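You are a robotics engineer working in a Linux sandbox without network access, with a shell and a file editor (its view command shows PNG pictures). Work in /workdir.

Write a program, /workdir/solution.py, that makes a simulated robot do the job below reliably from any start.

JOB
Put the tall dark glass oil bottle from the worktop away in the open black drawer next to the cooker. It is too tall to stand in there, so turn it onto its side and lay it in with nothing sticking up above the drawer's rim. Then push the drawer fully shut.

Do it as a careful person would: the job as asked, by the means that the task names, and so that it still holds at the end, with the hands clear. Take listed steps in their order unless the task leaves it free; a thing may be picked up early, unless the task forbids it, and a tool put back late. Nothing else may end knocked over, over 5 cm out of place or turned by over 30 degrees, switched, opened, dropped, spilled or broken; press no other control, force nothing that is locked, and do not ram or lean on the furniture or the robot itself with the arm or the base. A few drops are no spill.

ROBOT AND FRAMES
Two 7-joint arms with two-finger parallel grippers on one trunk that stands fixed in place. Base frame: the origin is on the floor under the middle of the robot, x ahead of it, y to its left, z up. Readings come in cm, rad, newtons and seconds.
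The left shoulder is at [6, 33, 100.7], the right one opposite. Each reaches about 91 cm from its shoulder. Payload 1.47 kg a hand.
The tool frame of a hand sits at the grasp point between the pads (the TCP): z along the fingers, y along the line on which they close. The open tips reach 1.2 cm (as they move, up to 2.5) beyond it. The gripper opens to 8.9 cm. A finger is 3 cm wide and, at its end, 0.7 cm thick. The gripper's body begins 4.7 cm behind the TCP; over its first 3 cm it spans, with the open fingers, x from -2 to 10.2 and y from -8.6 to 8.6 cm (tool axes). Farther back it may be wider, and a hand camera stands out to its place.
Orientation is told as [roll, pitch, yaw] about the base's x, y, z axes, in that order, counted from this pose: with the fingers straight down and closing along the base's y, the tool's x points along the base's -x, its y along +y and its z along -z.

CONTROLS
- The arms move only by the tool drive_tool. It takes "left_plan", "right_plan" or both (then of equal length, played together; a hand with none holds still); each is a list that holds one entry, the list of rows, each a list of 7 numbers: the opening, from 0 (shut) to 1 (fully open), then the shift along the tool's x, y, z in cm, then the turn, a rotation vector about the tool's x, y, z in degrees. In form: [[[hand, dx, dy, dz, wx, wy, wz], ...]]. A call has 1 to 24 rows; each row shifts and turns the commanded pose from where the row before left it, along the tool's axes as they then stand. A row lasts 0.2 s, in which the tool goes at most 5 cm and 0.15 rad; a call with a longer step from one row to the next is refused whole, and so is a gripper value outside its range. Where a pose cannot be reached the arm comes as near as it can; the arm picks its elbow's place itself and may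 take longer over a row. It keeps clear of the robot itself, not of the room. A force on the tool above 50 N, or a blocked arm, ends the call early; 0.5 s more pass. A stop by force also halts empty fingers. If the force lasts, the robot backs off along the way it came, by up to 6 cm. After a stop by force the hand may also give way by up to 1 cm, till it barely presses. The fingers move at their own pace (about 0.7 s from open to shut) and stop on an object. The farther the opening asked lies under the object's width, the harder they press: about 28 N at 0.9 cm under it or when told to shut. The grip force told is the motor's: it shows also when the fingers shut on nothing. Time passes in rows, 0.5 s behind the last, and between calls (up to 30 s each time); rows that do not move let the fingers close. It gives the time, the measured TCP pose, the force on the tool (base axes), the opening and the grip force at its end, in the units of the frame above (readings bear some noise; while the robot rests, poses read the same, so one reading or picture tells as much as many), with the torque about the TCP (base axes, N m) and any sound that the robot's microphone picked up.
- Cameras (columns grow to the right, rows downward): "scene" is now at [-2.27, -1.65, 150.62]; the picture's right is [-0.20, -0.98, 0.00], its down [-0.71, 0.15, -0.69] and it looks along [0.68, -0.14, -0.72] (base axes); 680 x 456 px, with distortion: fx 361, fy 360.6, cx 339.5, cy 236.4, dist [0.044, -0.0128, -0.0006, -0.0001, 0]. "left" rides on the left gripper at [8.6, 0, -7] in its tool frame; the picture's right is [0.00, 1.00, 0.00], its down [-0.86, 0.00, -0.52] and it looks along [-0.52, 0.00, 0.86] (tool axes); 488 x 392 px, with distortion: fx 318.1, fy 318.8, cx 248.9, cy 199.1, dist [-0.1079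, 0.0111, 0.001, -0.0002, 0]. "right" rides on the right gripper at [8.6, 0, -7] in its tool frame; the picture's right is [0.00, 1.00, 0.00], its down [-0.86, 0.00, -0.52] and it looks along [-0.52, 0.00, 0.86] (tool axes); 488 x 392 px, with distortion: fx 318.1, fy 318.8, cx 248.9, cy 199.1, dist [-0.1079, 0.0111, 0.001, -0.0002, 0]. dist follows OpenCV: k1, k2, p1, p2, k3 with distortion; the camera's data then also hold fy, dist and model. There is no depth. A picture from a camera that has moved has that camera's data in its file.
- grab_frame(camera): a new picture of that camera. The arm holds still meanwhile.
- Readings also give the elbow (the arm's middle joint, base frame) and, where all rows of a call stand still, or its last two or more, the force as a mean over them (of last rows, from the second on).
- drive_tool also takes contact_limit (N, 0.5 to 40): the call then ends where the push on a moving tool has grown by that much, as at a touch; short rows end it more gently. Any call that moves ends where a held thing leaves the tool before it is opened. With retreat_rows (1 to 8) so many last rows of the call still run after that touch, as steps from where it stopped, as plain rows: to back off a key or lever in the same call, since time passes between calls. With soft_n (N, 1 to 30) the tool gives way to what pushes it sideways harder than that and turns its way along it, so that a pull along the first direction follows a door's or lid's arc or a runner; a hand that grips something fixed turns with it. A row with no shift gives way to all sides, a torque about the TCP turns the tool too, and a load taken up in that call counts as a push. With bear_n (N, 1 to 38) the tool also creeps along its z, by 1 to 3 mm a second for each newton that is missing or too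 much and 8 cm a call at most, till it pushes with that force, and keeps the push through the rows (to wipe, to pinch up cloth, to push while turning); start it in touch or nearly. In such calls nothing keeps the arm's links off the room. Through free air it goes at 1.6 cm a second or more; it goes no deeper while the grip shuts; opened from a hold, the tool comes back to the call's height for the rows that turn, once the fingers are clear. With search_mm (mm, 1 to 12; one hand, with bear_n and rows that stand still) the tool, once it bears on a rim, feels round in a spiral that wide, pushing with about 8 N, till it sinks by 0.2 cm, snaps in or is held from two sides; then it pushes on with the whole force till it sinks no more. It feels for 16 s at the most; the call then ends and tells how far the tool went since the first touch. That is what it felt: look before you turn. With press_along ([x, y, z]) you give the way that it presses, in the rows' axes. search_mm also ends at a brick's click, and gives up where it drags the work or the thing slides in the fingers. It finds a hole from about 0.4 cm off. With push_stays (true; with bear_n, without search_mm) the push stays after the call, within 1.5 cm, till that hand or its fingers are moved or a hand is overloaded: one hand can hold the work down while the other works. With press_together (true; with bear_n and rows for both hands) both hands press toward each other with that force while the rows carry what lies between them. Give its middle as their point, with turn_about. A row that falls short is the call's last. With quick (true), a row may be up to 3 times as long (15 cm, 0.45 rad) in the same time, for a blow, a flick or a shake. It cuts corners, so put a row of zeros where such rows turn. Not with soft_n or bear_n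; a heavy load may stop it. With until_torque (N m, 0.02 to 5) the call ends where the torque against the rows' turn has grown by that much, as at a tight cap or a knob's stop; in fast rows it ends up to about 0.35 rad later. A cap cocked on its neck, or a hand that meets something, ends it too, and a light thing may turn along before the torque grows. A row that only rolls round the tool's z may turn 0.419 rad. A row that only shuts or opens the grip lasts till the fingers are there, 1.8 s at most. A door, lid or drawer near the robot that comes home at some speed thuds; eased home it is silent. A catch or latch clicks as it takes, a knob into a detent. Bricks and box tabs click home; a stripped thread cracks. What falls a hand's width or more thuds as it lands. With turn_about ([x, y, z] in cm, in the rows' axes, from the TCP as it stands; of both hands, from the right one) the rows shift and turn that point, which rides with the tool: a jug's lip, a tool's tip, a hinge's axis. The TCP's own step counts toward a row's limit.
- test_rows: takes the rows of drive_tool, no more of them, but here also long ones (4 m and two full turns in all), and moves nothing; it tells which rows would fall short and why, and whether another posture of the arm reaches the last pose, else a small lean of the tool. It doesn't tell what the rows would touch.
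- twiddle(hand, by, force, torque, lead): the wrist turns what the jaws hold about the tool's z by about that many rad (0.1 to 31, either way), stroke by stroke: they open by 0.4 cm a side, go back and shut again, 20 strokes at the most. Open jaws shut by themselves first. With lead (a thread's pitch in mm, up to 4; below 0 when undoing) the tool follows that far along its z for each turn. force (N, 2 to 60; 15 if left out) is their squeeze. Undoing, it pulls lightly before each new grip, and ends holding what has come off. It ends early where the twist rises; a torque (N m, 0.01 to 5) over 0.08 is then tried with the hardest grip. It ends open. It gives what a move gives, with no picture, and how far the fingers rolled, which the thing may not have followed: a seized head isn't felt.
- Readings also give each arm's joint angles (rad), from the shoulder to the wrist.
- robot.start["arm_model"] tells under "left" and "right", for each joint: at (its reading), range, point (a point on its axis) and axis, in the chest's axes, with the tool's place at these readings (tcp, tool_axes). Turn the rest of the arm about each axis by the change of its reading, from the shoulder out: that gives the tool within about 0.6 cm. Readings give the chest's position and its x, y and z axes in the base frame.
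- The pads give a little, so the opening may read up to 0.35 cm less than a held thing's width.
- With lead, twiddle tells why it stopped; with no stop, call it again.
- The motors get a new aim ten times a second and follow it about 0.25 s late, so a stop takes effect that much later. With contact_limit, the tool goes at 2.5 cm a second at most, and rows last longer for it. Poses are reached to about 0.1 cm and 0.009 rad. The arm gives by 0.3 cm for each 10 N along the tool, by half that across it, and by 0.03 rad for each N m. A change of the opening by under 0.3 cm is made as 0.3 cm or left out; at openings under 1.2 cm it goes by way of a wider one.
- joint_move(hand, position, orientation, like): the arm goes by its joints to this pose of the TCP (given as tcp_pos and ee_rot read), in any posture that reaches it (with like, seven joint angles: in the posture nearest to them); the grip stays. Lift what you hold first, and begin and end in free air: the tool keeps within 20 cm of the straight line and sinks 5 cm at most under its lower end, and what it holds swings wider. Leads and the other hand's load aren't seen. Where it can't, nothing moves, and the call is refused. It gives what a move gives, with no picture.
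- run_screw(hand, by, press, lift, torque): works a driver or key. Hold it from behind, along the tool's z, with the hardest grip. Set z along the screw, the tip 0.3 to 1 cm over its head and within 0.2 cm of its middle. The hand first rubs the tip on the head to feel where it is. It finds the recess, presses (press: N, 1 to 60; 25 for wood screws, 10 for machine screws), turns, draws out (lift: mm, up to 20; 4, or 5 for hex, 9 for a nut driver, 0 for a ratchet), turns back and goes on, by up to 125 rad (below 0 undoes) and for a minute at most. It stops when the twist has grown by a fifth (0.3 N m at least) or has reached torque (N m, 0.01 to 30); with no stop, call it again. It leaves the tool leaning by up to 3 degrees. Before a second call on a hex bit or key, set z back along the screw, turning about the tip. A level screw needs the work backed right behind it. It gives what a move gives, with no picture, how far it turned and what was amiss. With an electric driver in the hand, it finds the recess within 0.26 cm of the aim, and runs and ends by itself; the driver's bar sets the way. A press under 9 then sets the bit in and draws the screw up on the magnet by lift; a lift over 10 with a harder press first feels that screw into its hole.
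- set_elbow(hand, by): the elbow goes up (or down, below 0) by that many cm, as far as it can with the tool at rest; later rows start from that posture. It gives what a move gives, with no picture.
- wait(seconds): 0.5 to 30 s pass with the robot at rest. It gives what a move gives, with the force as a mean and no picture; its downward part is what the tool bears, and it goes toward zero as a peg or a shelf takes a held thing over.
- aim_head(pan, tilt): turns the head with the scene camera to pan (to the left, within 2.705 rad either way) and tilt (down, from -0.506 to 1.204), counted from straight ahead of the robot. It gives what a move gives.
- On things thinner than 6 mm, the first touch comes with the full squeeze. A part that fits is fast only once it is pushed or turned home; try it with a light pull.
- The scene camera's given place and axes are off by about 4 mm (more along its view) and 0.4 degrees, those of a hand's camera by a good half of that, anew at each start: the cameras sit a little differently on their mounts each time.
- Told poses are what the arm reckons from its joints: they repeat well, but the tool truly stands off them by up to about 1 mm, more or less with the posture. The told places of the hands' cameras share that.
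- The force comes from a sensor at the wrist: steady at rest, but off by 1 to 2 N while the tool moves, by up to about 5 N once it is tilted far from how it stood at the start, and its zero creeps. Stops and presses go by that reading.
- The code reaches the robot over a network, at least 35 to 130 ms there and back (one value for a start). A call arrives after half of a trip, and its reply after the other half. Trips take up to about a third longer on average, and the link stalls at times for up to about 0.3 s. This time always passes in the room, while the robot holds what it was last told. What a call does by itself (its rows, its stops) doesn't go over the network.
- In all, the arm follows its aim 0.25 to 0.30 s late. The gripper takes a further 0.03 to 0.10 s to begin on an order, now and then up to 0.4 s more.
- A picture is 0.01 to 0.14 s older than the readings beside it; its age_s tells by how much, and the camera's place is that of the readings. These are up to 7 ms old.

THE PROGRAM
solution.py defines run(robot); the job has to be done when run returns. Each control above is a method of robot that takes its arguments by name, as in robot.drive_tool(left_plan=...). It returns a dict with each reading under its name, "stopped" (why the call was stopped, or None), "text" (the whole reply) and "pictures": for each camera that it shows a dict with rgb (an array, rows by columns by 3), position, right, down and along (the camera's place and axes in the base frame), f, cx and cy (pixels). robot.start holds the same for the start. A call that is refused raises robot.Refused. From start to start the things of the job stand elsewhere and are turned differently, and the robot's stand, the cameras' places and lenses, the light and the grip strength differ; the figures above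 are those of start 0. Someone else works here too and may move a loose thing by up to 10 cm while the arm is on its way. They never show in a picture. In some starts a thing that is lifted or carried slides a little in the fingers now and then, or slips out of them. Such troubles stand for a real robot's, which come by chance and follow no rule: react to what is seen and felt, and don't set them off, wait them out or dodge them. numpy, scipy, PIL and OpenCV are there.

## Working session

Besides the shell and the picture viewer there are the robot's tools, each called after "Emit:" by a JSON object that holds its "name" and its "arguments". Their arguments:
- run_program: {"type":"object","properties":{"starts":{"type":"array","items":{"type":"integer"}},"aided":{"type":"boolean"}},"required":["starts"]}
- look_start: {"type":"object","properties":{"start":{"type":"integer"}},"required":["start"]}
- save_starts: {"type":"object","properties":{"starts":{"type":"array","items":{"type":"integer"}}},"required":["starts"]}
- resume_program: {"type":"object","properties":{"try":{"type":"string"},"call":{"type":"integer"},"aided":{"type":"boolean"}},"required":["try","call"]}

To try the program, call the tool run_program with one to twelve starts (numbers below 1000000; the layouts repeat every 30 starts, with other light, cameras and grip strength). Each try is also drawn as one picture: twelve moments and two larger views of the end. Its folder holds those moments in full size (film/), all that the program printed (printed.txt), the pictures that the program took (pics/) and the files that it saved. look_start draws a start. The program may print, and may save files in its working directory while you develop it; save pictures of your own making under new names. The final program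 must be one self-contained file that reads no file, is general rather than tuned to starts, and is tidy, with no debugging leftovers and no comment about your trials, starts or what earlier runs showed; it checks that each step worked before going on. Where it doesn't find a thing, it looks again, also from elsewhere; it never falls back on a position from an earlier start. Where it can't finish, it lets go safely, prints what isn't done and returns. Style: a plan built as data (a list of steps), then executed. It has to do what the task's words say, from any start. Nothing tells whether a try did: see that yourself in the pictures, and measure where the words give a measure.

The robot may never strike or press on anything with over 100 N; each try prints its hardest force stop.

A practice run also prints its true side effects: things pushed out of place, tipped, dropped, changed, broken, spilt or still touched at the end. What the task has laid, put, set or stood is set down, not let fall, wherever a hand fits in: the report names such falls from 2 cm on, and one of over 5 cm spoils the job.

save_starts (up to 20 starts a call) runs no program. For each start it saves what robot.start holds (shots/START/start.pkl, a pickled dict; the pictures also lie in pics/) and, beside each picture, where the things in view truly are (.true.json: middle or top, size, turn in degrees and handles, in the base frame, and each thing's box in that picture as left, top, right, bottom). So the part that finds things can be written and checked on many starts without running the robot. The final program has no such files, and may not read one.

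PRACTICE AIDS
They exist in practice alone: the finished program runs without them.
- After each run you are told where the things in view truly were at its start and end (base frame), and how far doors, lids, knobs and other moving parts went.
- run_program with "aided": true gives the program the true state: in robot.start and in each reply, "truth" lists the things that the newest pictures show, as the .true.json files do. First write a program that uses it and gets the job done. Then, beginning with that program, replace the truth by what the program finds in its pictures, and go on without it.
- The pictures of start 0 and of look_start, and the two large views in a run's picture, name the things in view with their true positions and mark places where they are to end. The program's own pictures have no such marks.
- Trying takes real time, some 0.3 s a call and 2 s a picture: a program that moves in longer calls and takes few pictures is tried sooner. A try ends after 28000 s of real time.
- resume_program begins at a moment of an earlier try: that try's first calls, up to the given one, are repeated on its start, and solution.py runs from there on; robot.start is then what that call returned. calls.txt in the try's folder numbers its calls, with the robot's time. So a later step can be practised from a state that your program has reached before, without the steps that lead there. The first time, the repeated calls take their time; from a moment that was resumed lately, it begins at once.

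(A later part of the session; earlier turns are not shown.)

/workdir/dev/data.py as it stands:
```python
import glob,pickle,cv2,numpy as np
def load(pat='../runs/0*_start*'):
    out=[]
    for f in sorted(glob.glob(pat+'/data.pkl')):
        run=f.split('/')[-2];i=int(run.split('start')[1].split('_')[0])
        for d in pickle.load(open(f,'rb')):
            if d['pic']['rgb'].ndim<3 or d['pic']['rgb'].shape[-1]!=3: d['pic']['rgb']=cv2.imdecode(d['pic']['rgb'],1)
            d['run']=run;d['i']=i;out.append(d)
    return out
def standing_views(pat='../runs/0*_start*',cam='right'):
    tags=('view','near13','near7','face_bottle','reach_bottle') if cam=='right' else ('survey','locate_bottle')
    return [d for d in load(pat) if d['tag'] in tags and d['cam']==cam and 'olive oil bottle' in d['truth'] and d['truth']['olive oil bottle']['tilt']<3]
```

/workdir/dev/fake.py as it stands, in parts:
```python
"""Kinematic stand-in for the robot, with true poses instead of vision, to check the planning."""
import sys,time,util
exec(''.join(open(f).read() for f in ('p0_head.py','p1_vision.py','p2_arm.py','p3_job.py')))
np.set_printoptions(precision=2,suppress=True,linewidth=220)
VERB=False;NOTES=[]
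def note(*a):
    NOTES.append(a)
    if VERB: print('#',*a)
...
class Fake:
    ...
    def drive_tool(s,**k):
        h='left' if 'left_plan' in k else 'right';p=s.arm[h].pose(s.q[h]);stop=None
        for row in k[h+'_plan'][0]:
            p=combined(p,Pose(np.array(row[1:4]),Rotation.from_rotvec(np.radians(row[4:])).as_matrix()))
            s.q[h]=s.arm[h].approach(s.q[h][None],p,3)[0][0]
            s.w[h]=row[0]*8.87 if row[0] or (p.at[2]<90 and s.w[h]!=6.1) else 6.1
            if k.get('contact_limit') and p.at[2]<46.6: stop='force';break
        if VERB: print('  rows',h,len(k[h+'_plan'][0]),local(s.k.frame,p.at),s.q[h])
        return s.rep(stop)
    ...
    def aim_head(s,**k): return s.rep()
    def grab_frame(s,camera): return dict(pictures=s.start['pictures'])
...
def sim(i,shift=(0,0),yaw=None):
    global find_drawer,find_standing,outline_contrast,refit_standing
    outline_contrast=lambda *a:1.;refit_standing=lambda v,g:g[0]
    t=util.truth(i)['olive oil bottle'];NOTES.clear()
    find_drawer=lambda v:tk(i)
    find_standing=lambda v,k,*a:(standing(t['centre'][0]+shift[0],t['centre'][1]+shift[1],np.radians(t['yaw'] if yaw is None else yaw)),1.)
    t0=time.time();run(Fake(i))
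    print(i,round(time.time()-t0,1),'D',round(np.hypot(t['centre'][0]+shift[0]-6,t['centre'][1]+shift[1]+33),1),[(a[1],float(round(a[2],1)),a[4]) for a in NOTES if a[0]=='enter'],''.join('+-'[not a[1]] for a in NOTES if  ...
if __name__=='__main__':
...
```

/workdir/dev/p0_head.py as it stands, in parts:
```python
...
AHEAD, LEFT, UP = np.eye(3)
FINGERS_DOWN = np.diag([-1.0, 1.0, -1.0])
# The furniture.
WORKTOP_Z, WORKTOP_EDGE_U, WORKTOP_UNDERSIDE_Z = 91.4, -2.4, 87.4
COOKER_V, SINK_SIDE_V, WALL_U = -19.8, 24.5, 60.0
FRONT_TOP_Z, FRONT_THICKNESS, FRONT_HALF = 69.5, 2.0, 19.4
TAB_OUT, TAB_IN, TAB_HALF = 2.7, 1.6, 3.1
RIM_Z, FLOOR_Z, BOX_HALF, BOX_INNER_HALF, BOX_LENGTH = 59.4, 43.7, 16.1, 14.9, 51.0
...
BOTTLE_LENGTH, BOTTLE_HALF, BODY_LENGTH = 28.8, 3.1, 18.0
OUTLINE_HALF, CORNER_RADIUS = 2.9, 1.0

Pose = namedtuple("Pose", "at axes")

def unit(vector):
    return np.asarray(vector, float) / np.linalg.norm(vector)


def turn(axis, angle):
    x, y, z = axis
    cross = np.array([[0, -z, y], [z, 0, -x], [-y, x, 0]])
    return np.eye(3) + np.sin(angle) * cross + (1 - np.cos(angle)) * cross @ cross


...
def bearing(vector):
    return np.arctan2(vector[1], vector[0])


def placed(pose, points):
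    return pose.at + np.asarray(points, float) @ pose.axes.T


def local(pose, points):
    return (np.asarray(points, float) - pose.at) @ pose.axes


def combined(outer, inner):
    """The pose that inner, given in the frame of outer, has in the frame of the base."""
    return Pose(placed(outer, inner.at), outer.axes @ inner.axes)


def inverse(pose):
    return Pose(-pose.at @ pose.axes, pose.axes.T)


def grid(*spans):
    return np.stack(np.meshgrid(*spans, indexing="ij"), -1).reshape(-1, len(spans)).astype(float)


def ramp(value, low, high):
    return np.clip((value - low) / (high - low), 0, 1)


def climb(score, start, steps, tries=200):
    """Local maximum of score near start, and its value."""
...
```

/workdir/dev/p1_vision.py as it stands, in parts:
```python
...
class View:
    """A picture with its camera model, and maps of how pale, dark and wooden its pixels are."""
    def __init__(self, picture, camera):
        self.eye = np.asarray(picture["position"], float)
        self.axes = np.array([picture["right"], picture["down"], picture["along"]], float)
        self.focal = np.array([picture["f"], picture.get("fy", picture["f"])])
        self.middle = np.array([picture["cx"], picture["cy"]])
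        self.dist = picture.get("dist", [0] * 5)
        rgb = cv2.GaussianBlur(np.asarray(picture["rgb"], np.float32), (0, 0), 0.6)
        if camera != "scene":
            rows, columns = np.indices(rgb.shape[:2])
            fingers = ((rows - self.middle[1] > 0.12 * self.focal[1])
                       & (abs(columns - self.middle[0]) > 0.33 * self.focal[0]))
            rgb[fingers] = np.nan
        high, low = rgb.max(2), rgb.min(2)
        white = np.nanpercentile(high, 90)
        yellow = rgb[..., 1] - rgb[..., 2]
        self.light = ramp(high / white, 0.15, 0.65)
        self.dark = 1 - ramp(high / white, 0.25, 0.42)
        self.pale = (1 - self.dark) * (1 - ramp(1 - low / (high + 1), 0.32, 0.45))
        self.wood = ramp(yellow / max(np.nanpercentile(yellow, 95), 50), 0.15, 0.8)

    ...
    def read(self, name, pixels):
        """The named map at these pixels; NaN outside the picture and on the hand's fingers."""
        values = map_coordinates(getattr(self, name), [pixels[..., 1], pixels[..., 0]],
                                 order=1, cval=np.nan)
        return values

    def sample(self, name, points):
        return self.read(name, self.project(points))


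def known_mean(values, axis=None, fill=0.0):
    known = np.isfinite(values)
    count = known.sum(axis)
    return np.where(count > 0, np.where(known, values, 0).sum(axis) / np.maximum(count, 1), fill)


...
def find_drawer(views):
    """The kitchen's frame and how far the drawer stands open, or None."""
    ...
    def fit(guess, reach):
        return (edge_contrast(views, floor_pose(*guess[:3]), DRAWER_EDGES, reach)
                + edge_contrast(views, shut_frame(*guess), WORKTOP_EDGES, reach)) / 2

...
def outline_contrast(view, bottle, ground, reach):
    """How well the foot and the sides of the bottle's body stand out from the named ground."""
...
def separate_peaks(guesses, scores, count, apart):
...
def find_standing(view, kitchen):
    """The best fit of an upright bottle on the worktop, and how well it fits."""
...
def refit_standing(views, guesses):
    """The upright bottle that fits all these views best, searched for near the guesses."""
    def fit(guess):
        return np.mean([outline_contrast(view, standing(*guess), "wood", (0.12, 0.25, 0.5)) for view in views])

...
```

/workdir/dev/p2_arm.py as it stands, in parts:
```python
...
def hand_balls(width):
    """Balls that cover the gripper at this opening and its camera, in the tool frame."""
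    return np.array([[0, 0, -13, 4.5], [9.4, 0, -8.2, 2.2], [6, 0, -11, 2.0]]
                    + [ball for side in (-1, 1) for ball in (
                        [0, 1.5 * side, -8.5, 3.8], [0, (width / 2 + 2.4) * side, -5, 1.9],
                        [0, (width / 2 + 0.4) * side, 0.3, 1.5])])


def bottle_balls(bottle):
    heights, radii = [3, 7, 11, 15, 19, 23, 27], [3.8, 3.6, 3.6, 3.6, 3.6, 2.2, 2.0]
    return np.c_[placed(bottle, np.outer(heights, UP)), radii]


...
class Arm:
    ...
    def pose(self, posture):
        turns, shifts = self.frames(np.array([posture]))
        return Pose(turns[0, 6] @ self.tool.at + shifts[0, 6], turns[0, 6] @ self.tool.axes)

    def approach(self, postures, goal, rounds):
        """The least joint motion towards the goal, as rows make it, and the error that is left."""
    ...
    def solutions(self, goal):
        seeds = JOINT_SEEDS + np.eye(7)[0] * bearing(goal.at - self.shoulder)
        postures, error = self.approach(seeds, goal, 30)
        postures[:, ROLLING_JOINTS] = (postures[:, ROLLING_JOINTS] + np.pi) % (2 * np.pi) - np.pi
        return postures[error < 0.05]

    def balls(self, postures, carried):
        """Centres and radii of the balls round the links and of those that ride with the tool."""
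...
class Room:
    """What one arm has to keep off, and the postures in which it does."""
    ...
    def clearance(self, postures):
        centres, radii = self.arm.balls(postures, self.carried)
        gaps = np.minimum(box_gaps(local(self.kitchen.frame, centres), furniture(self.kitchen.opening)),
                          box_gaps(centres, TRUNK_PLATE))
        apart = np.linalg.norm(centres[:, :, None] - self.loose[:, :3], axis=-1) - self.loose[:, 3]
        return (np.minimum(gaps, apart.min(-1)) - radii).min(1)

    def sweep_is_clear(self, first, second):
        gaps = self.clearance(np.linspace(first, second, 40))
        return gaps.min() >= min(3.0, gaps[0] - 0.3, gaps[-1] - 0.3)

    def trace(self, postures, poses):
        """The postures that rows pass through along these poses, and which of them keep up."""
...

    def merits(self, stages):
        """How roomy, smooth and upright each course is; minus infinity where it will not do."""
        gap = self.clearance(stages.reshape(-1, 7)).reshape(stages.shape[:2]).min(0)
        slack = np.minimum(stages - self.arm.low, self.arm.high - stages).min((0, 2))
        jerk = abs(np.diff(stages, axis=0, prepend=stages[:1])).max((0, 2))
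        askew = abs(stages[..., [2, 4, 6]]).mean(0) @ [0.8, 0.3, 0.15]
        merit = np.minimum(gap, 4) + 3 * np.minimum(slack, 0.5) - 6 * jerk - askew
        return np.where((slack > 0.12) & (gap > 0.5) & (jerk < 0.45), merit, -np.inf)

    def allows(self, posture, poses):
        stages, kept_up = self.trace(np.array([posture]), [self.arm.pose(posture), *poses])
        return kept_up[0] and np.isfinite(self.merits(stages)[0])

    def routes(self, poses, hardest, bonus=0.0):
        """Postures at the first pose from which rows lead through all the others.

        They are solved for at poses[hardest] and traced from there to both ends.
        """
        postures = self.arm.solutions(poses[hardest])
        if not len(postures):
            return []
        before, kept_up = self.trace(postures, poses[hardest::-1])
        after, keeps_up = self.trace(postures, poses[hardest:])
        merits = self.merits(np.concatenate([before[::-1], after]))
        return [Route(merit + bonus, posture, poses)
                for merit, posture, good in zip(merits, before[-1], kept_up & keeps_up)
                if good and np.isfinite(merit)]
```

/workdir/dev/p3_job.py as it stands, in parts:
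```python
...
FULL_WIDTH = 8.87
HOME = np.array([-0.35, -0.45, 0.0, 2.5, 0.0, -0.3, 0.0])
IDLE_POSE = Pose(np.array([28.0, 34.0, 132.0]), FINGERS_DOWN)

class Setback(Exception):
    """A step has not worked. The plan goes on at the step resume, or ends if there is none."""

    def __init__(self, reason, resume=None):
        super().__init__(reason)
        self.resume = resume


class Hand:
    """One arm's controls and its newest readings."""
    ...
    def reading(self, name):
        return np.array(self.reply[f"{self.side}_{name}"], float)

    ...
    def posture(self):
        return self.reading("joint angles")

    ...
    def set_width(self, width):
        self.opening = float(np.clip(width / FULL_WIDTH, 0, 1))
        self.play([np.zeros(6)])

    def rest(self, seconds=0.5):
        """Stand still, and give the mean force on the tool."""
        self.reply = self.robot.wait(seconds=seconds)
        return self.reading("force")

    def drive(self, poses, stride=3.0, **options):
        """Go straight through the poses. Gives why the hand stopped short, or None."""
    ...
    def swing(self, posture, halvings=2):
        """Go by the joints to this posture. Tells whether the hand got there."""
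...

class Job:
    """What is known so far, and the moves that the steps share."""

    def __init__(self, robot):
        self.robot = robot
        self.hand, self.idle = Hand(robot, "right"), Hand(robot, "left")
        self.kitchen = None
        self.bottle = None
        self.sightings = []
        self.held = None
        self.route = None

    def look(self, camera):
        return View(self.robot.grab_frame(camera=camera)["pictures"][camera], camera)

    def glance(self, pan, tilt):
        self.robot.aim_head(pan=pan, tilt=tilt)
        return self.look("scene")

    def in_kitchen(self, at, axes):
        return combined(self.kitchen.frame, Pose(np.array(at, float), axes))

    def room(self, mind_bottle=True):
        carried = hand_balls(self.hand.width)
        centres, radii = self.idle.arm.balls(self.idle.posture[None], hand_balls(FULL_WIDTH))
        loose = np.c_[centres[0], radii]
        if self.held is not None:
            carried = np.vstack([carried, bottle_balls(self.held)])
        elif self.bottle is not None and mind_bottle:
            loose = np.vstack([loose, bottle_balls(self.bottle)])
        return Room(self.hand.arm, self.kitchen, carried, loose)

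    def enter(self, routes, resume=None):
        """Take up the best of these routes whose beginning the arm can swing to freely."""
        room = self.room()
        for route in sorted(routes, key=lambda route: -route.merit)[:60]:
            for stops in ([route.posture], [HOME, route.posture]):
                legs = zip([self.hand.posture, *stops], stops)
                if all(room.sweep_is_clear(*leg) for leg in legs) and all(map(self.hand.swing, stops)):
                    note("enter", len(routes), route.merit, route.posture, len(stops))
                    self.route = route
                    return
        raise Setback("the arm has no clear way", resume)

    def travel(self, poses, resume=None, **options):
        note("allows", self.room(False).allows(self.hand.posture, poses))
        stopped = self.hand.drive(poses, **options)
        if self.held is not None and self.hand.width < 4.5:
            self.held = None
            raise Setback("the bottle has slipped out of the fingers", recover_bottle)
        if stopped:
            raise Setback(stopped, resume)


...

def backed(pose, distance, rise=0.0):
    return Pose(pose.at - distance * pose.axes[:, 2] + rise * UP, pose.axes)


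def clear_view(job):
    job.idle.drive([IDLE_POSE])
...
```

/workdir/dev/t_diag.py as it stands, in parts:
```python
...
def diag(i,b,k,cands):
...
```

View /tmp/m.png

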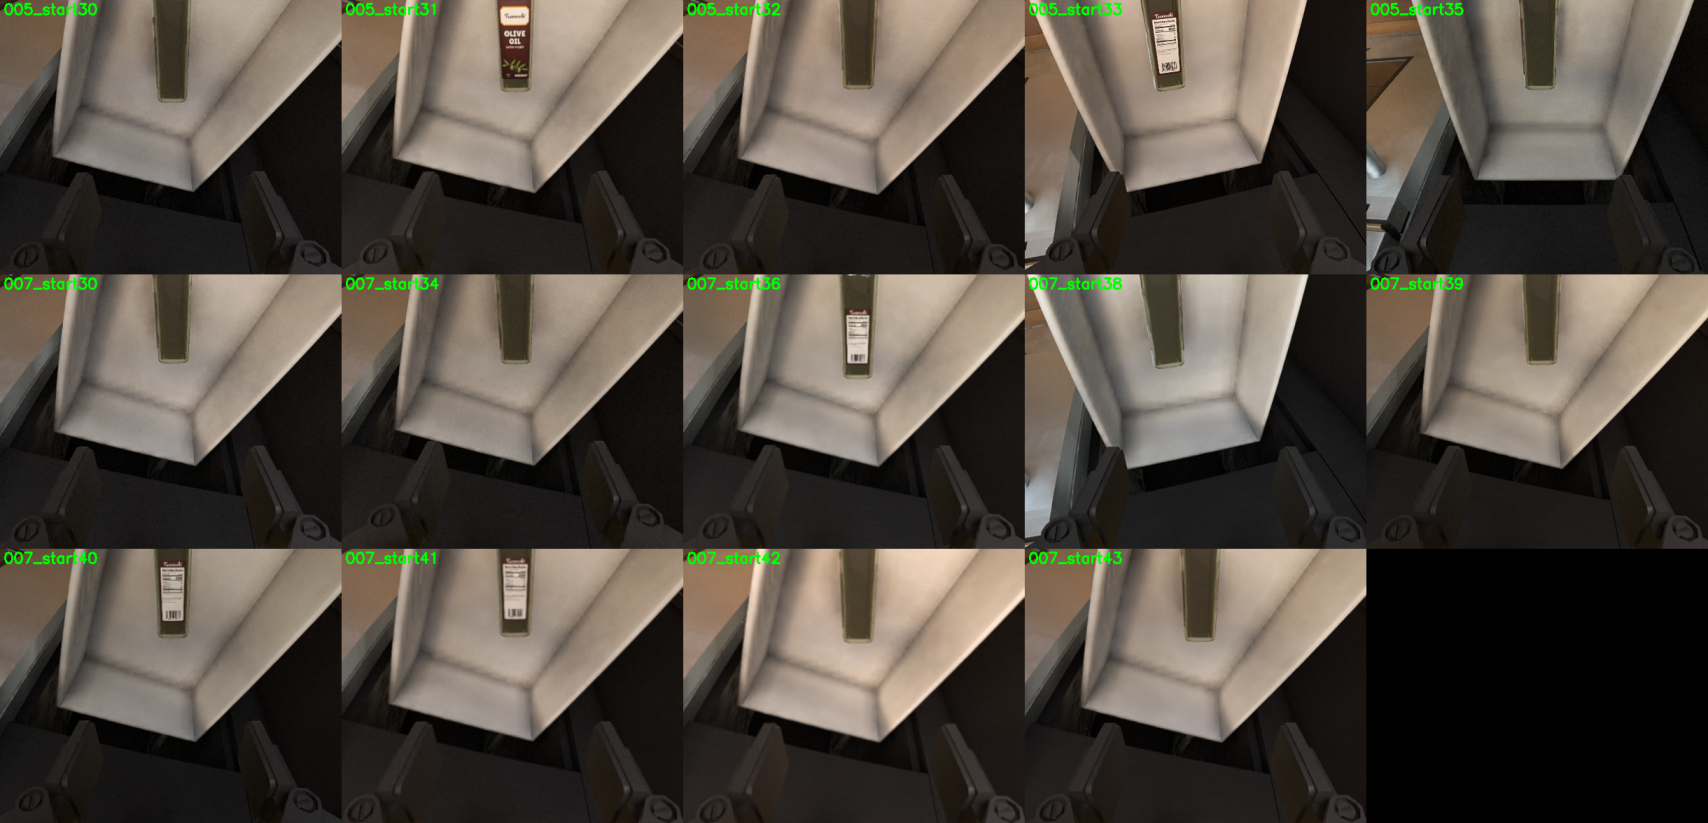

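View /tmp/m2.png

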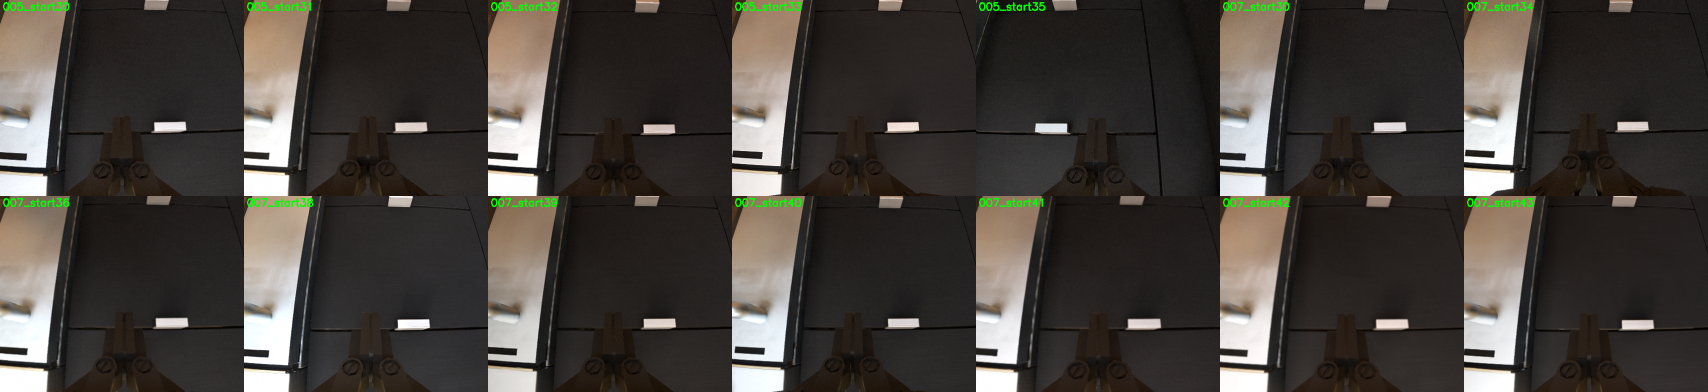

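```bash
cd /workdir/dev && cat > t_oil.py <<'EOF'
from t_vis import *
import data,re
def oil_level(view, bottle):
    heights = np.arange(8, 22, 0.1)
    wood = known_mean(view.sample("wood", placed(bottle, grid([2.6], np.linspace(-1.2, 1.2, 9), heights))).reshape(9, -1), 0, np.nan)
    steps = [known_mean(wood[i:i + 6]) - known_mean(wood[max(i - 20, 0):i]) if np.isfinite(wood[i]) and np.isfinite(wood[max(i-8,0)]) else 0 for i in range(len(heights))]
    return heights[np.argmax(steps)], max(steps)
for run in sorted(glob.glob('../runs/00[57]*')):
    D=[d for d in data.load(run) if d['tag'] in('lift_bottle','carry_bottle') and d['cam']=='right'][:3]
    out=''
    for d in D:
        p=Pose(*d['pose']);b=Pose(p.at-12.5*UP,turn(UP,bearing(p.axes[:,2])));t=d['truth']['olive oil bottle']
        l,s=oil_level(View(d['pic'],'right'),b);out+='  level %.1f (%.2f) true %.1f'%(l,s,t['centre'][2]-14.4-b.at[2])
    L=open(run+'/log.txt').read().split('# step lay_bottle')
    if len(L)>1:
        T=np.array(eval(re.findall(r'T=(\[.*?\])',L[0])[-1]));d=[d for d in data.load(run) if d['tag']=='turn_bottle'][-1];p=Pose(*d['pose']);n=unit(p.axes[:,0]*[1,1,0])
        out+='   torque along %.1f true centre %.1f'%(np.array([T[1],-T[0],0])@n/7.8*100,(d['truth']['olive oil bottle']['centre']-p.at)@n)
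    print(run[8:],out)
EOF
python3 t_oil.py
```

```text
005_start30   level 18.8 (0.73) true -0.0  level 15.8 (0.87) true -3.1  level 15.9 (0.64) true -3.0   torque along -4.3 true centre -1.5
005_start31   level 17.7 (0.52) true 0.0  level 17.7 (0.52) true -0.0  level 18.5 (0.86) true 0.0   torque along -1.1 true centre 1.5
005_start32   level 18.6 (0.66) true -0.0  level 18.6 (0.63) true -0.0  level 18.5 (0.80) true 0.0   torque along 0.1 true centre 2.0
005_start33   level 18.5 (0.82) true 0.0  level 18.5 (0.80) true -0.0  level 18.5 (0.86) true 0.0   torque along -0.5 true centre 1.8
005_start35   level 17.7 (0.57) true -0.1  level 17.7 (0.57) true -0.1  level 18.5 (0.70) true -0.2   torque along -1.1 true centre 1.6
005_start37   level 18.8 (0.64) true -0.1  level 18.6 (0.63) true -0.3  level 18.9 (0.59) true 0.0
007_start30   level 18.6 (0.72) true -0.0  level 18.6 (0.71) true 0.0  level 18.6 (0.87) true 0.1   torque along -0.9 true centre 1.4
007_start34   level 17.8 (0.56) true -0.0  level 17.8 (0.55) true 0.0  level 18.1 (0.78) true -0.5   torque along -0.2 true centre 1.4
007_start36   level 18.5 (0.86) true -0.1  level 15.4 (0.91) true -2.9  level 15.3 (0.66) true -3.9   torque along -5.4 true centre -2.0
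007_start37 
007_start38   level 18.6 (0.83) true -0.1  level 18.5 (0.80) true -0.2  level 18.2 (0.85) true -0.3   torque along -1.9 true centre 1.6
007_start39   level 18.7 (0.70) true -0.0  level 18.7 (0.67) true 0.0  level 18.5 (0.76) true -0.3   torque along -0.4 true centre 1.7
007_start40   level 18.4 (0.76) true -0.0  level 18.4 (0.74) true -0.1  level 18.0 (0.79) true -0.2   torque along -0.3 true centre 1.5
007_start41   level 18.8 (0.78) true -0.1  level 18.8 (0.76) true 0.0  level 18.9 (0.65) true -0.0   torque along 0.0 true centre 1.8
007_start42   level 18.6 (0.61) true -0.0  level 18.6 (0.57) true -0.1  level 18.0 (0.79) true -0.7   torque along -1.2 true centre 0.6
007_start43   level 18.7 (0.76) true -0.0  level 18.8 (0.75) true 0.0  level 18.8 (0.80) true -0.1   torque along -2.1 true centre 0.7
007_start44 
007_start45 
```

```bash
cd /workdir/dev && cp p3_job.py p3_v1.py && python3 - <<'EOF'
s=open('p0_head.py').read()
s=s.replace('WORKTOP_Z, WORKTOP_EDGE_U, WORKTOP_UNDERSIDE_Z = 91.4, -2.4, 87.4','WORKTOP_Z, WORKTOP_EDGE_U, WORKTOP_UNDERSIDE_Z = 91.4, -2.4, 86.6')
s=s.replace('OUTLINE_HALF, CORNER_RADIUS = 2.9, 1.0\n','OUTLINE_HALF, CORNER_RADIUS = 2.9, 1.0\nOIL_HEIGHT, BALANCE_HEIGHT, BOTTLE_WEIGHT = 18.4, 12.0, 7.8\n')
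open('p0_head.py','w').write(s)

s=open('p1_vision.py').read()
s=s.replace('''        self.wood = ramp(''','''        self.grey = ramp(low / max(np.nanpercentile(low, 90), 50), 0.2, 0.7)
        self.wood = ramp(''')
s=s.replace('''        values = map_coordinates(getattr(self, name), [pixels[..., 1], pixels[..., 0]],
                                 order=1, cval=np.nan)
        return values
''','''        return map_coordinates(getattr(self, name), [pixels[..., 1], pixels[..., 0]], order=1, cval=np.nan)
''')
s+='''def lying(x, y, yaw):
    """A bottle on the drawer's floor with its middle at x, y and its neck towards yaw."""
    axes = turn(UP, yaw) @ turn(LEFT, np.pi / 2)
    return Pose(np.array([x, y, FLOOR_Z + BOTTLE_HALF]) - BOTTLE_LENGTH / 2 * axes[:, 2], axes)


def find_lying(view, kitchen):
    """The best fit of a bottle that lies flat in the open drawer, and how well it fits."""
    middles = placed(kitchen.frame, grid(np.arange(5 - kitchen.opening, 2), np.arange(-12, 13), [0]))
    guesses = np.vstack([np.c_[middles[:, :2], np.full(len(middles), yaw)]
                         for yaw in np.radians(np.arange(0, 360, 6))])
    inside = np.vstack([grid([0], [-2.2, 2.2], np.arange(1, 19, 2)), grid([0], [0], np.arange(14, 28, 2))])
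    outside = np.vstack([grid([0], [-5, 5], np.arange(1, 28, 3)), grid([0], [-2, 0, 2], [-3])])

    def grey(points, yaw, fill):
        spots = middles[:, None] + placed(lying(0, 0, yaw), points)
        return np.nan_to_num(view.sample("grey", spots), nan=fill).mean(1)

    scores = np.concatenate([grey(outside, yaw, 0.4) - grey(inside, yaw, 0.6) for yaw in np.unique(guesses[:, 2])])
    guess, score = max((climb(lambda g: outline_contrast(view, lying(*g), "grey", (0.25, 0.5)), peak, [0.7, 0.7, 0.06])
                        for peak in separate_peaks(guesses, scores, 4, 2.0)), key=lambda fit: fit[1])
    return lying(*guess), score


def oil_height(view, bottle):
    """Height of the oil's far edge above the foot of this upright bottle, seen from close by.

    The bottle's x axis has to point away from the camera. None if no such edge shows.
    """
    heights = np.arange(8, 23, 0.1)
    strip = placed(bottle, grid([BOTTLE_HALF - 0.5], np.linspace(-1.2, 1.2, 9), heights))
    wood = known_mean(view.sample("wood", strip).reshape(9, -1), 0, np.nan)
    steps = [known_mean(wood[i:i + 6]) - known_mean(wood[i - 20:i], fill=1.0) for i in range(20, len(heights))]
    note("oil", heights[20 + np.argmax(steps)], max(steps))
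    return heights[20 + np.argmax(steps)] if max(steps) > 0.3 else None


def tab_is_home(view, kitchen):
    """Whether the drawer's pale tab shows against the cabinet, with nothing pale in front of it."""
    spans = np.arange(-12, 1, 0.25)
    strip = placed(kitchen.frame, grid(spans, [-1.5, 0, 1.5], [FRONT_TOP_Z]))
    pale = known_mean(view.sample("light", strip).reshape(-1, 3), 1) > 0.6
    note("tab", spans[pale])
    return pale.any() and spans[pale].min() > -TAB_OUT - 4.0


'''
open('p1_vision.py','w').write(s)

s=open('p2_arm.py').read()
a=s.index('    def merits(self');b=s.index('    def routes(self')
s=s[:a]+'''    def merits(self, stages):
        """How roomy, smooth and upright each course is; minus infinity where it will not do."""
        gap = self.clearance(stages.reshape(-1, 7)).reshape(stages.shape[:2]).min(0)
        slack = np.minimum(stages - self.arm.low, self.arm.high - stages).min((0, 2))
        jerk = abs(np.diff(stages, axis=0, prepend=stages[:1])).max((0, 2))
        askew = abs(stages[..., [2, 4, 6]]).mean(0) @ [0.8, 0.3, 0.15]
        merit = np.minimum(gap, 4) + 3 * np.minimum(slack, 0.5) - 6 * jerk - askew
        return np.where((slack > 0.12) & (gap > 0.5) & (jerk < 0.45), merit, -np.inf)

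    def allows(self, posture, poses):
        """Whether rows lead from this posture through the poses without bringing anything to touch."""
        stages, kept_up = self.trace(np.array([posture]), [self.arm.pose(posture), *poses])
        gaps = self.clearance(stages[:, 0])
        in_range = ((stages > self.arm.low) & (stages < self.arm.high)).all()
        return kept_up[0] and in_range and gaps.min() > min(0, gaps[0] - 0.3)

'''+s[b:]
s=s.replace('''        return postures[error < 0.05]
''','''        postures = postures[error < 0.05]
        return postures[np.unique(np.rint(postures / 0.15), axis=0, return_index=True)[1]]
''')
open('p2_arm.py','w').write(s)

s=open('p3_job.py').read()
s=s[:s.index('class Job:')]+'''class Job:
    """What is known so far, and the moves that the steps share."""

    def __init__(self, robot):
        self.robot = robot
        self.hand, self.idle = Hand(robot, "right"), Hand(robot, "left")
        self.kitchen = None
        self.bottle = None      # its pose where it stands or lies
        self.sightings = []     # the hand's views of it there
        self.held = None        # its pose in the tool frame, while it is in the fingers
        self.grasp = None       # the tool's pose where it was taken
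        self.route = None

    def look(self, camera):
        return View(self.robot.grab_frame(camera=camera)["pictures"][camera], camera)

    def glance(self, pan, tilt):
        self.robot.aim_head(pan=pan, tilt=tilt)
        return self.look("scene")

    def in_kitchen(self, at, axes):
        return combined(self.kitchen.frame, Pose(np.array(at, float), axes))

    def room(self, mind_bottle=False):
        carried = hand_balls(self.hand.width)
        centres, radii = self.idle.arm.balls(self.idle.posture[None], hand_balls(FULL_WIDTH))
        loose = np.c_[centres[0], radii]
        if self.held is not None:
            carried = np.vstack([carried, bottle_balls(self.held)])
        elif self.bottle is not None and mind_bottle:
            loose = np.vstack([loose, bottle_balls(self.bottle)])
        return Room(self.hand.arm, self.kitchen, carried, loose)

    def swing_to(self, posture):
        """Swing there directly, from above or by way of HOME, whichever is clear."""
        room, arm = self.room(mind_bottle=True), self.hand.arm
        above = arm.approach(posture[None], backed(arm.pose(posture), 4, 12), 8)[0][0]
        for stops in ([posture], [above, posture], [HOME, posture]):
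            if all(room.sweep_is_clear(*leg) for leg in zip([self.hand.posture, *stops], stops)):
                note("swing", len(stops), posture)
                return all(self.hand.swing(stop) for stop in stops)
        return False

    def enter(self, routes, resume=None):
        """Take up the best of these routes whose beginning the arm can swing to."""
        for route in sorted(routes, key=lambda route: -route.merit)[:60]:
            arrived = self.swing_to(route.posture)
            self.check_hold()
            if arrived:
                note("enter", len(routes), route.merit, route.posture)
                self.route = route
                return
        raise Setback("the arm has no clear way", resume)

    def travel(self, poses, resume=None, **options):
        if not self.room().allows(self.hand.posture, poses):
            raise Setback("the straight way is not clear", resume)
        stopped = self.hand.drive(poses, **options)
        self.check_hold()
        if stopped:
            raise Setback(stopped, resume)

    def check_hold(self):
        if self.held is not None and self.hand.width < 1.5:
            self.held = None
            raise Setback("the bottle has slipped out of the fingers", locate_bottle)

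    def open_and_back_off(self):
        self.held = None
        self.hand.set_width(FULL_WIDTH)
        self.hand.drive([backed(self.hand.pose, 8)], stride=1.5)
        self.hand.drive([backed(self.hand.pose, 12)])

    def retire(self):
        """Take the empty hand back to HOME, out of the head's view of the work."""
        if abs(self.hand.posture - HOME)[[1, 3]].max() < 0.1:
            return
        self.open_and_back_off()
        for _ in range(3):
            if self.swing_to(HOME):
                return
            self.hand.drive([backed(self.hand.pose, 0, 10)], contact_limit=10)


# ---------------------------------------------------------------------------------------------
# The steps

GRIP_HEIGHT, GRIP_PITCH = 12.5, np.radians(15)
LIFT = 4.0
HEAD_AIMS = [(-0.05, 0.72), (0.35, 0.8), (-0.5, 0.8), (0.0, 1.05), (0.9, 0.8), (-1.0, 0.8)]
STANDOFFS = (22, 14, 7)
# Ways for the bottle to lie: its turn from neck to the front and the hand's roll (degrees), and v.
LAYINGS = [(0, 0, -2), (0, 8, -3), (0, 14, -3), (25, 0, -4), (25, 8, -3), (25, 14, -3), (0, 20, -3)]
PUSH_Z, PUSH_LEAN, TIP_AHEAD = 65.5, np.radians(42), 2.7


def level_grip(heading):
    """Tool axes with the fingers along the heading, pitched down, and the camera above them."""
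    return turn(UP, heading) @ turn(LEFT, GRIP_PITCH - np.pi / 2) @ FINGERS_DOWN @ turn(UP, np.pi)


def fingers_down(lean):
    """Tool axes in the kitchen frame, with the wrist leaning away from the cabinet."""
    return turn(LEFT, -lean) @ FINGERS_DOWN


def clear_view(job):
    if job.idle.drive([IDLE_POSE]) or not job.hand.swing(HOME):
        raise Setback("the arms have not got out of the head's view", clear_view)


def locate_drawer(job):
    views = [View(picture, camera) for camera, picture in job.robot.start["pictures"].items()]
    for aim in HEAD_AIMS:
        views.append(job.glance(*aim))
        job.kitchen = find_drawer(views)
        if job.kitchen:
            note("kitchen", job.kitchen)
            return
    raise Setback("no open drawer is in sight")


def worktop_views(job):
    for aim in HEAD_AIMS[:3]:
        yield job.glance(*aim)
    for at, heading in (([-14, -32, 122], 50), ([-30, -8, 122], 20)):
        job.enter(job.room().routes([job.in_kitchen(at, level_grip(np.radians(heading)))], 0))
        yield job.look("right")


def locate_bottle(job):
    job.retire()
    job.bottle, job.sightings = None, []
    for view in worktop_views(job):
        bottle, score = find_standing(view, job.kitchen)
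        note("bottle", bottle, score)
        if score > 0.6:
            job.bottle = bottle
            return
    raise Setback("no bottle stands on the worktop", inspect_bottle)


def hub(job):
    """Where the upright bottle is held over the drawer."""
    at = placed(job.kitchen.frame, [-22, -3, WORKTOP_Z + GRIP_HEIGHT + LIFT])
    return Pose(at, level_grip(bearing(at - job.hand.arm.shoulder)))


def grasp_routes(job):
    """Ways to take the upright bottle from the side, the better the squarer to its faces."""
    room, middle = job.room(), placed(job.bottle, GRIP_HEIGHT * UP)
    outward = bearing(middle - job.hand.arm.shoulder)
    askew = (bearing(job.bottle.axes[:, 0]) - outward + np.pi / 4) % (np.pi / 2) - np.pi / 4
    headings = [(share * askew, (1 - share) * abs(askew)) for share in (1, 0.75, 0.5, 0.25, 0)]
    headings.append((askew - np.copysign(np.pi / 2, askew), 0))
    for short in (0.0, 0.8, 1.6):
        routes = []
        for heading, mismatch in headings:
            grasp = backed(Pose(middle, level_grip(outward + heading)), short)
            poses = [backed(grasp, STANDOFFS[0]), grasp, backed(grasp, 0, LIFT), hub(job)]
            routes += room.routes(poses, 1, -5 * mismatch)
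        if routes:
            break
    return routes


def sight_bottle(job):
    """Fit the bottle anew with a picture from the hand. Tells whether it stands where it stood."""
    view = job.look("right")
    bottle, score = find_standing(view, job.kitchen)
    before = outline_contrast(view, job.bottle, "wood", (0.6, 1.0))
    note("bottle", bottle, score, before)
    if max(score, before) < 0.5:
        raise Setback("the bottle is not in front of the hand", locate_bottle)
    stayed = score < before + 0.1 or np.linalg.norm(bottle.at - job.bottle.at) < 0.8
    job.sightings = [*job.sightings, view] if stayed else [view]
    job.bottle = refit_standing(job.sightings, [job.bottle, bottle] if stayed else [bottle])
    note("bottle", job.bottle, stayed)
    return stayed


def face_bottle(job):
    job.enter(grasp_routes(job))
    job.sightings = []
    sight_bottle(job)


def reach_bottle(job):
    job.enter(grasp_routes(job))
    planned, grasp = job.bottle.at, job.route.poses[1]
    try:
        for distance in STANDOFFS:
            job.travel([backed(grasp, distance)], face_bottle)
            if not sight_bottle(job):
                raise Setback("the bottle has been moved", reach_bottle)
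            grasp = Pose(job.route.poses[1].at + job.bottle.at - planned, grasp.axes)
        job.travel([backed(grasp, STANDOFFS[-1] - 1), grasp], face_bottle, stride=1.0)
    except Setback:
        job.hand.drive([backed(grasp, STANDOFFS[0])], stride=2.0)
        raise
    job.grasp = job.hand.pose


def lift_bottle(job):
    hand = job.hand
    upright = Pose(job.bottle.at, turn(UP, bearing(hand.pose.axes[:, 2])))
    oil, empty = oil_height(job.look("right"), upright), hand.rest()
    if oil is not None and abs(oil - OIL_HEIGHT) > 2.0:
        job.open_and_back_off()
        raise Setback("the bottle is not between the fingers", face_bottle)
    hand.set_width(0)
    if not 5.4 < hand.width < 8.3:
        job.open_and_back_off()
        raise Setback("the fingers have missed the bottle", face_bottle)
    job.held = combined(inverse(hand.pose), upright)
    job.travel([backed(hand.pose, 0, LIFT)], stride=1.0)
    weight = (empty - hand.rest())[2]
    note("weight", weight)
    if weight < 0.6 * BOTTLE_WEIGHT or slide_seen(job) > 2.0:
        stand_bottle_back(job)
        raise Setback("the bottle has slid down in the fingers", face_bottle)


def slide_seen(job):
    """How far the upright bottle has sunk in the fingers; its held pose is corrected by that."""
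    oil = oil_height(job.look("right"), combined(job.hand.pose, job.held))
    slide = BOTTLE_LENGTH / 2 if job.hand.width < 5.4 else 0.0 if oil is None else OIL_HEIGHT - oil
    if slide > 1.0:
        job.held = combined(job.held, Pose(-slide * UP, np.eye(3)))
    return slide


def stand_bottle_back(job):
    """Lower the upright bottle onto the worktop where it was taken, let go and draw back."""
    hand = job.hand
    if np.linalg.norm((hand.pose.at - job.grasp.at)[:2]) > 1.0:
        rise = max(0, WORKTOP_Z + 3 - combined(hand.pose, job.held).at[2])
        height = hand.pose.at[2] + rise - job.grasp.at[2]
        job.travel([backed(hand.pose, 0, rise), backed(job.grasp, 0, height)], stride=2.0)
    if not hand.drive([backed(job.grasp, 0, -2)], stride=0.3, contact_limit=5):
        raise Setback("the worktop has not taken the bottle's weight")
    job.open_and_back_off()


def carry_bottle(job):
    job.travel([hub(job)], stride=2.5)
    if slide_seen(job) > 5.0:
        stand_bottle_back(job)
        raise Setback("the bottle has slid down in the fingers", face_bottle)


def laying_routes(job):
    """Ways to lower the held bottle, on its side, between the drawer's front and the worktop."""
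    room, routes = job.room(), []
    grip = combined(Pose(-BOTTLE_LENGTH / 2 * UP, np.eye(3)), inverse(job.held))
    u = 0.5 - job.kitchen.opening / 2
    for yaw, roll, v in LAYINGS:
        axes = turn(UP, np.radians(yaw)) @ turn(AHEAD, np.radians(roll)) @ lying(0, 0, np.pi).axes
        middles = [(u - 5, v, WORKTOP_Z + 3), (u, v, FRONT_TOP_Z + 7), (u, v, FLOOR_Z + BOTTLE_HALF - 0.6)]
        poses = [combined(job.in_kitchen(middle, axes), grip) for middle in middles]
        routes += room.routes(poses, 2, -0.08 * roll - 0.02 * yaw)
    return routes


def turn_bottle(job):
    hand = job.hand
    job.enter(laying_routes(job))
    hand.rest()
    torque, bottle = hand.reading("torque"), combined(hand.pose, job.held)
    balance = hand.pose.at + 100 * np.cross(torque, UP) / BOTTLE_WEIGHT
    slide = BALANCE_HEIGHT - local(bottle, balance)[2]
    note("torque slide", slide)
    if abs(slide) > 1.5:
        job.held = combined(job.held, Pose(-slide * UP, np.eye(3)))
        job.enter(laying_routes(job))


def lay_bottle(job):
    hand = job.hand
    _, over, floor = job.route.poses
    job.travel([over, backed(floor, 0, 12)], turn_bottle, stride=2.0)
    hand.drive([backed(floor, 0, 3)], stride=0.5, contact_limit=6)
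    for force in (6, 12):
        touched = hand.drive([backed(floor, 0, -2)], stride=0.3, contact_limit=force)
        note("touch", touched, hand.pose.at - floor.at)
        job.check_hold()
        if hand.pose.at[2] < floor.at[2] + 1.2:
            break
    if not touched or hand.pose.at[2] > floor.at[2] + 3:
        job.travel([over], stride=2.0)
        raise Setback("the bottle has not come to lie on the drawer's floor", turn_bottle)
    job.bottle, job.held = combined(hand.pose, job.held), None
    hand.set_width(hand.width + 1.8)
    hand.drive([backed(hand.pose, 7)], stride=1.5)
    job.travel([backed(floor, 0, 16), backed(over, 6)], inspect_bottle)


def inspect_bottle(job):
    for u, v, z in ((-24, -4, 84), (-18, -9, 92)):
        job.enter(job.room().routes([job.in_kitchen([u, v, z], fingers_down(np.radians(-12)))], 0))
        bottle, score = find_lying(job.look("right"), job.kitchen)
        note("lying", local(job.kitchen.frame, placed(bottle, 14.4 * UP)), score)
        if score > 0.55:
            job.bottle = bottle
            return
    raise Setback("no bottle is seen to lie flat in the drawer")


def face_drawer(job):
    job.hand.set_width(0)
    room, routes = job.room(), []
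    room.kitchen = job.kitchen._replace(opening=0.0)
    start = -job.kitchen.opening - TIP_AHEAD - 3.5
    for v in (-8, 8):
        for lean in np.radians([30, 15]):
            poses = [job.in_kitchen([start, v, FRONT_TOP_Z + 10], fingers_down(lean)),
                     job.in_kitchen([start, v, PUSH_Z], fingers_down(lean)),
                     job.in_kitchen([-TIP_AHEAD - 3.5, v, PUSH_Z], fingers_down(PUSH_LEAN))]
            routes += room.routes(poses, 2, lean)
    job.enter(routes)
    job.travel([job.route.poses[1]], face_drawer, stride=2.0)


def push_drawer(job):
    hand, nearly = job.hand, job.route.poses[2]
    beyond = Pose(nearly.at + 6 * job.kitchen.frame.axes[:, 0], nearly.axes)
    hand.heard = ""
    hand.drive([nearly], stride=0.5, contact_limit=38)
    for force in (18, 38):
        stopped = hand.drive([beyond], stride=0.2, contact_limit=force)
        gap = -local(job.kitchen.frame, hand.pose.at)[0] - TIP_AHEAD
        note("home", stopped and "stop", gap, hand.heard[:10])
        if stopped and gap < 1.5 and ("click" in hand.heard or force == 38):
            job.kitchen = job.kitchen._replace(opening=0.0)
            return
    raise Setback(f"the drawer has stopped {gap:.1f} cm short")


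def withdraw(job):
    hand = job.hand
    hand.drive([backed(hand.pose, 6)], stride=1.5)
    v = local(job.kitchen.frame, hand.pose.at)[1]
    job.travel([job.in_kitchen([-17, v, 84], fingers_down(np.radians(30)))], stride=2.0)
    if not tab_is_home(job.look("right"), job.kitchen):
        job.kitchen = job.kitchen._replace(opening=10.0)
        raise Setback("the drawer does not look shut", face_drawer)
    hand.set_width(FULL_WIDTH)


def let_go_safely(job):
    """Stand the bottle back if it is still held, and take the hand away from the work."""
    if job.kitchen is None:
        return
    try:
        if job.held is not None:
            if combined(job.hand.pose, job.held).axes[2, 2] < 0.9:
                job.enter(job.room().routes([hub(job), backed(job.grasp, 0, LIFT)], 1))
            stand_bottle_back(job)
    except Setback as setback:
        print(f"The bottle could not be stood back: {setback}.")
    if job.held is None:
        job.retire()


PLAN = [
    ("clear the view", clear_view),
    ("find the open drawer", locate_drawer),
    ("find the bottle", locate_bottle),
    ("look at the bottle from near by", face_bottle),
    ("reach round the bottle", reach_bottle),
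    ("grip and lift the bottle", lift_bottle),
    ("carry the bottle over the drawer", carry_bottle),
    ("turn the bottle onto its side", turn_bottle),
    ("lay the bottle in the drawer", lay_bottle),
    ("see that the bottle lies below the rim", inspect_bottle),
    ("bring the fingers to the drawer's face", face_drawer),
    ("push the drawer shut", push_drawer),
    ("draw back and see that the drawer is shut", withdraw),
]
MOST_SETBACKS = 8


def run(robot):
    job = Job(robot)
    names, actions = zip(*PLAN)
    step, setbacks = 0, 0
    while step < len(PLAN):
        try:
            note("step", actions[step].__name__)
            actions[step](job)
            step += 1
        except Setback as setback:
            note("setback", setback)
            print(f"Could not {names[step]}: {setback}.")
            setbacks += 1
            if setback.resume is None or setbacks > MOST_SETBACKS:
                let_go_safely(job)
                print("Not done: " + "; ".join(names[step:]) + ".")
                return
            step = actions.index(setback.resume)
    print("The bottle lies in the drawer and the drawer is shut.")
'''
s=s.replace('''class Setback(Exception):''','''def backed(pose, distance, rise=0.0):
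    return Pose(pose.at - distance * pose.axes[:, 2] + rise * UP, pose.axes)


class Setback(Exception):''')
open('p3_job.py','w').write(s)

s=open('fake.py').read()
s=s.replace("global find_drawer,","global oil_height,find_lying,tab_is_home,find_drawer,").replace("outline_contrast=lambda *a:1.;","oil_height=lambda *a:18.4;find_lying=lambda v,k:(lying(*placed(k.frame,[-20,0,0])[:2],2.3),1.);tab_is_home=lambda *a:True;outline_contrast=lambda *a:1.;")
s=s.replace("if k.get('contact_limit') and p.at[2]<46.6: stop='force';break","if k.get('contact_limit') and (p.at[2]<46.6 or (p.at[2]<70 and local(s.k.frame,p.at)[0]>-2.7)): stop='force';break")
s=s.replace("[(a[1],float(round(a[2],1)),a[4]) for a in NOTES if a[0]=='enter'],''.join('+-'[not a[1]] for a in NOTES if a[0]=='allows')","[(a[1],float(round(a[2],1))) for a in NOTES if a[0]=='enter'],[a[1] for a in NOTES if a[0]=='swing'],[str(a[1]) for a in NOTES if a[0]=='setback']")
s=s.replace("t0=time.time();run(Fake(i))","t0=time.time()\n    with contextlib.redirect_stdout(sys.stdout if VERB else io.StringIO()): run(Fake(i))").replace("import sys,time,util","import sys,time,util,io,contextlib")
open('fake.py','w').write(s)
EOF
python3 - <<'EOF'
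from fake import *
old=lambda h,p: turn(UP, h) @ turn(LEFT, p - np.pi / 2) @ np.diag([1.0, -1.0, -1.0])
print(abs(level_grip(.3)-old(.3,GRIP_PITCH)).max(), abs(lying(0,0,np.pi).axes-turn(LEFT, -np.pi / 2) @ turn(UP, np.pi)).max())
EOF
python3 fake.py
```

```text
1.1829179713786698e-16 1.2246467991473532e-16
0 1.8 D 79.9 [(90, 4.9), (90, 4.9), (82, 3.9), (16, 5.1), (34, 5.4)] [1, 1, 1, 1, 1] []
1 2.0 D 72.1 [(94, 4.4), (94, 4.4), (94, 4.7), (16, 5.1), (51, 5.4)] [1, 1, 1, 1, 1] []
2 1.7 D 84.9 [(88, 4.8), (88, 4.8), (83, 3.9), (16, 5.1), (34, 5.4)] [1, 1, 1, 1, 1] []
3 1.4 D 82.4 [(76, 3.7), (76, 3.9), (30, 1.7), (15, 5.1), (36, 5.4)] [2, 1, 1, 1, 1] []
4 1.9 D 66.9 [(95, 3.8), (95, 3.8), (82, 3.9), (15, 5.1), (36, 5.4)] [1, 1, 1, 1, 1] []
5 2.2 D 67.3 [(103, 3.9), (103, 3.9), (109, 4.6), (21, 5.0), (32, 5.4)] [1, 1, 1, 1, 1] []
6 2.0 D 68.4 [(90, 3.8), (90, 3.8), (82, 3.9), (16, 5.1), (34, 5.4)] [2, 1, 1, 1, 1] []
7 1.7 D 88.9 [(34, 1.4), (34, 1.4), (93, 4.7), (16, 5.1), (51, 5.4)] [1, 1, 1, 1, 1] []
8 1.3 D 88.3 [(74, 2.6), (74, 2.6), (31, 1.7), (15, 5.1), (36, 5.4)] [2, 1, 1, 1, 1] []
9 1.7 D 73.1 [(80, 4.7), (80, 4.7), (72, 3.7), (17, 5.1), (32, 5.3)] [1, 1, 1, 1, 1] []
10 1.8 D 78.2 [(88, 3.9), (88, 3.9), (83, 3.9), (16, 5.1), (34, 5.4)] [1, 1, 1, 1, 1] []
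11 1.8 D 79.8 [(78, 3.5), (78, 3.9), (72, 3.7), (17, 5.1), (32, 5.3)] [2, 1, 1, 1, 1] []
12 1.8 D 84.7 [(84, 3.6), (84, 3.6), (82, 3.9), (15, 5.1), (34, 5.4)] [2, 1, 1, 1, 1] []
13 1.7 D 76.0 [(81, 3.3), (81, 3.8), (72, 3.7), (17, 5.1), (32, 5.3)] [1, 1, 1, 1, 1] []
14 1.8 D 79.0 [(93, 3.4), (93, 3.7), (72, 3.7), (17, 5.1), (32, 5.3)] [2, 1, 1, 1, 1] []
15 1.7 D 88.7 [(36, 1.4), (36, 1.4), (94, 4.7), (16, 5.1), (51, 5.4)] [1, 1, 1, 1, 1] []
16 1.8 D 83.3 [(75, 4.4), (75, 4.4), (94, 4.7), (16, 5.1), (51, 5.4)] [1, 1, 1, 1, 1] []
17 1.3 D 76.3 [(91, 4.4), (91, 4.4), (31, 1.6), (15, 5.1), (36, 5.4)] [1, 1, 1, 1, 1] []
18 1.7 D 82.3 [(87, 4.2), (87, 4.2), (82, 3.9), (15, 5.1), (34, 5.4)] [1, 1, 1, 1, 1] []
19 1.5 D 87.7 [(68, 3.3), (68, 3.3), (83, 3.9), (16, 5.1), (34, 5.4)] [1, 1, 1, 1, 1] []
20 1.7 D 81.4 [(90, 4.3), (90, 4.3), (83, 3.9), (15, 5.1), (34, 5.4)] [1, 1, 1, 1, 1] []
21 1.7 D 78.2 [(90, 4.4), (90, 4.4), (82, 3.9), (16, 5.1), (34, 5.4)] [1, 1, 1, 1, 1] []
22 1.6 D 89.4 [(36, 1.6), (36, 1.6), (91, 4.6), (16, 5.1), (36, 5.3)] [1, 1, 1, 1, 1] []
23 1.7 D 82.1 [(70, 3.5), (70, 3.5), (82, 3.9), (16, 5.1), (34, 5.4)] [2, 1, 1, 1, 1] []
24 1.7 D 78.1 [(89, 3.1), (89, 3.6), (91, 4.6), (16, 5.1), (36, 5.3)] [2, 1, 1, 1, 1] []
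25 1.6 D 72.2 [(89, 4.8), (89, 4.8), (72, 3.7), (17, 5.1), (32, 5.3)] [1, 1, 1, 1, 1] []
26 1.9 D 70.3 [(85, 3.6), (85, 3.6), (94, 4.7), (16, 5.1), (51, 5.4)] [1, 1, 1, 1, 1] []
27 1.8 D 74.5 [(83, 4.2), (83, 4.2), (82, 3.9), (15, 5.1), (34, 5.4)] [1, 1, 1, 1, 1] []
28 1.8 D 75.2 [(80, 3.5), (80, 3.6), (82, 3.9), (16, 5.1), (34, 5.4)] [2, 1, 1, 1, 1] []
29 1.8 D 80.7 [(76, 3.5), (76, 3.7), (83, 3.9), (15, 5.1), (34, 5.4)] [2, 1, 1, 1, 1] []
```

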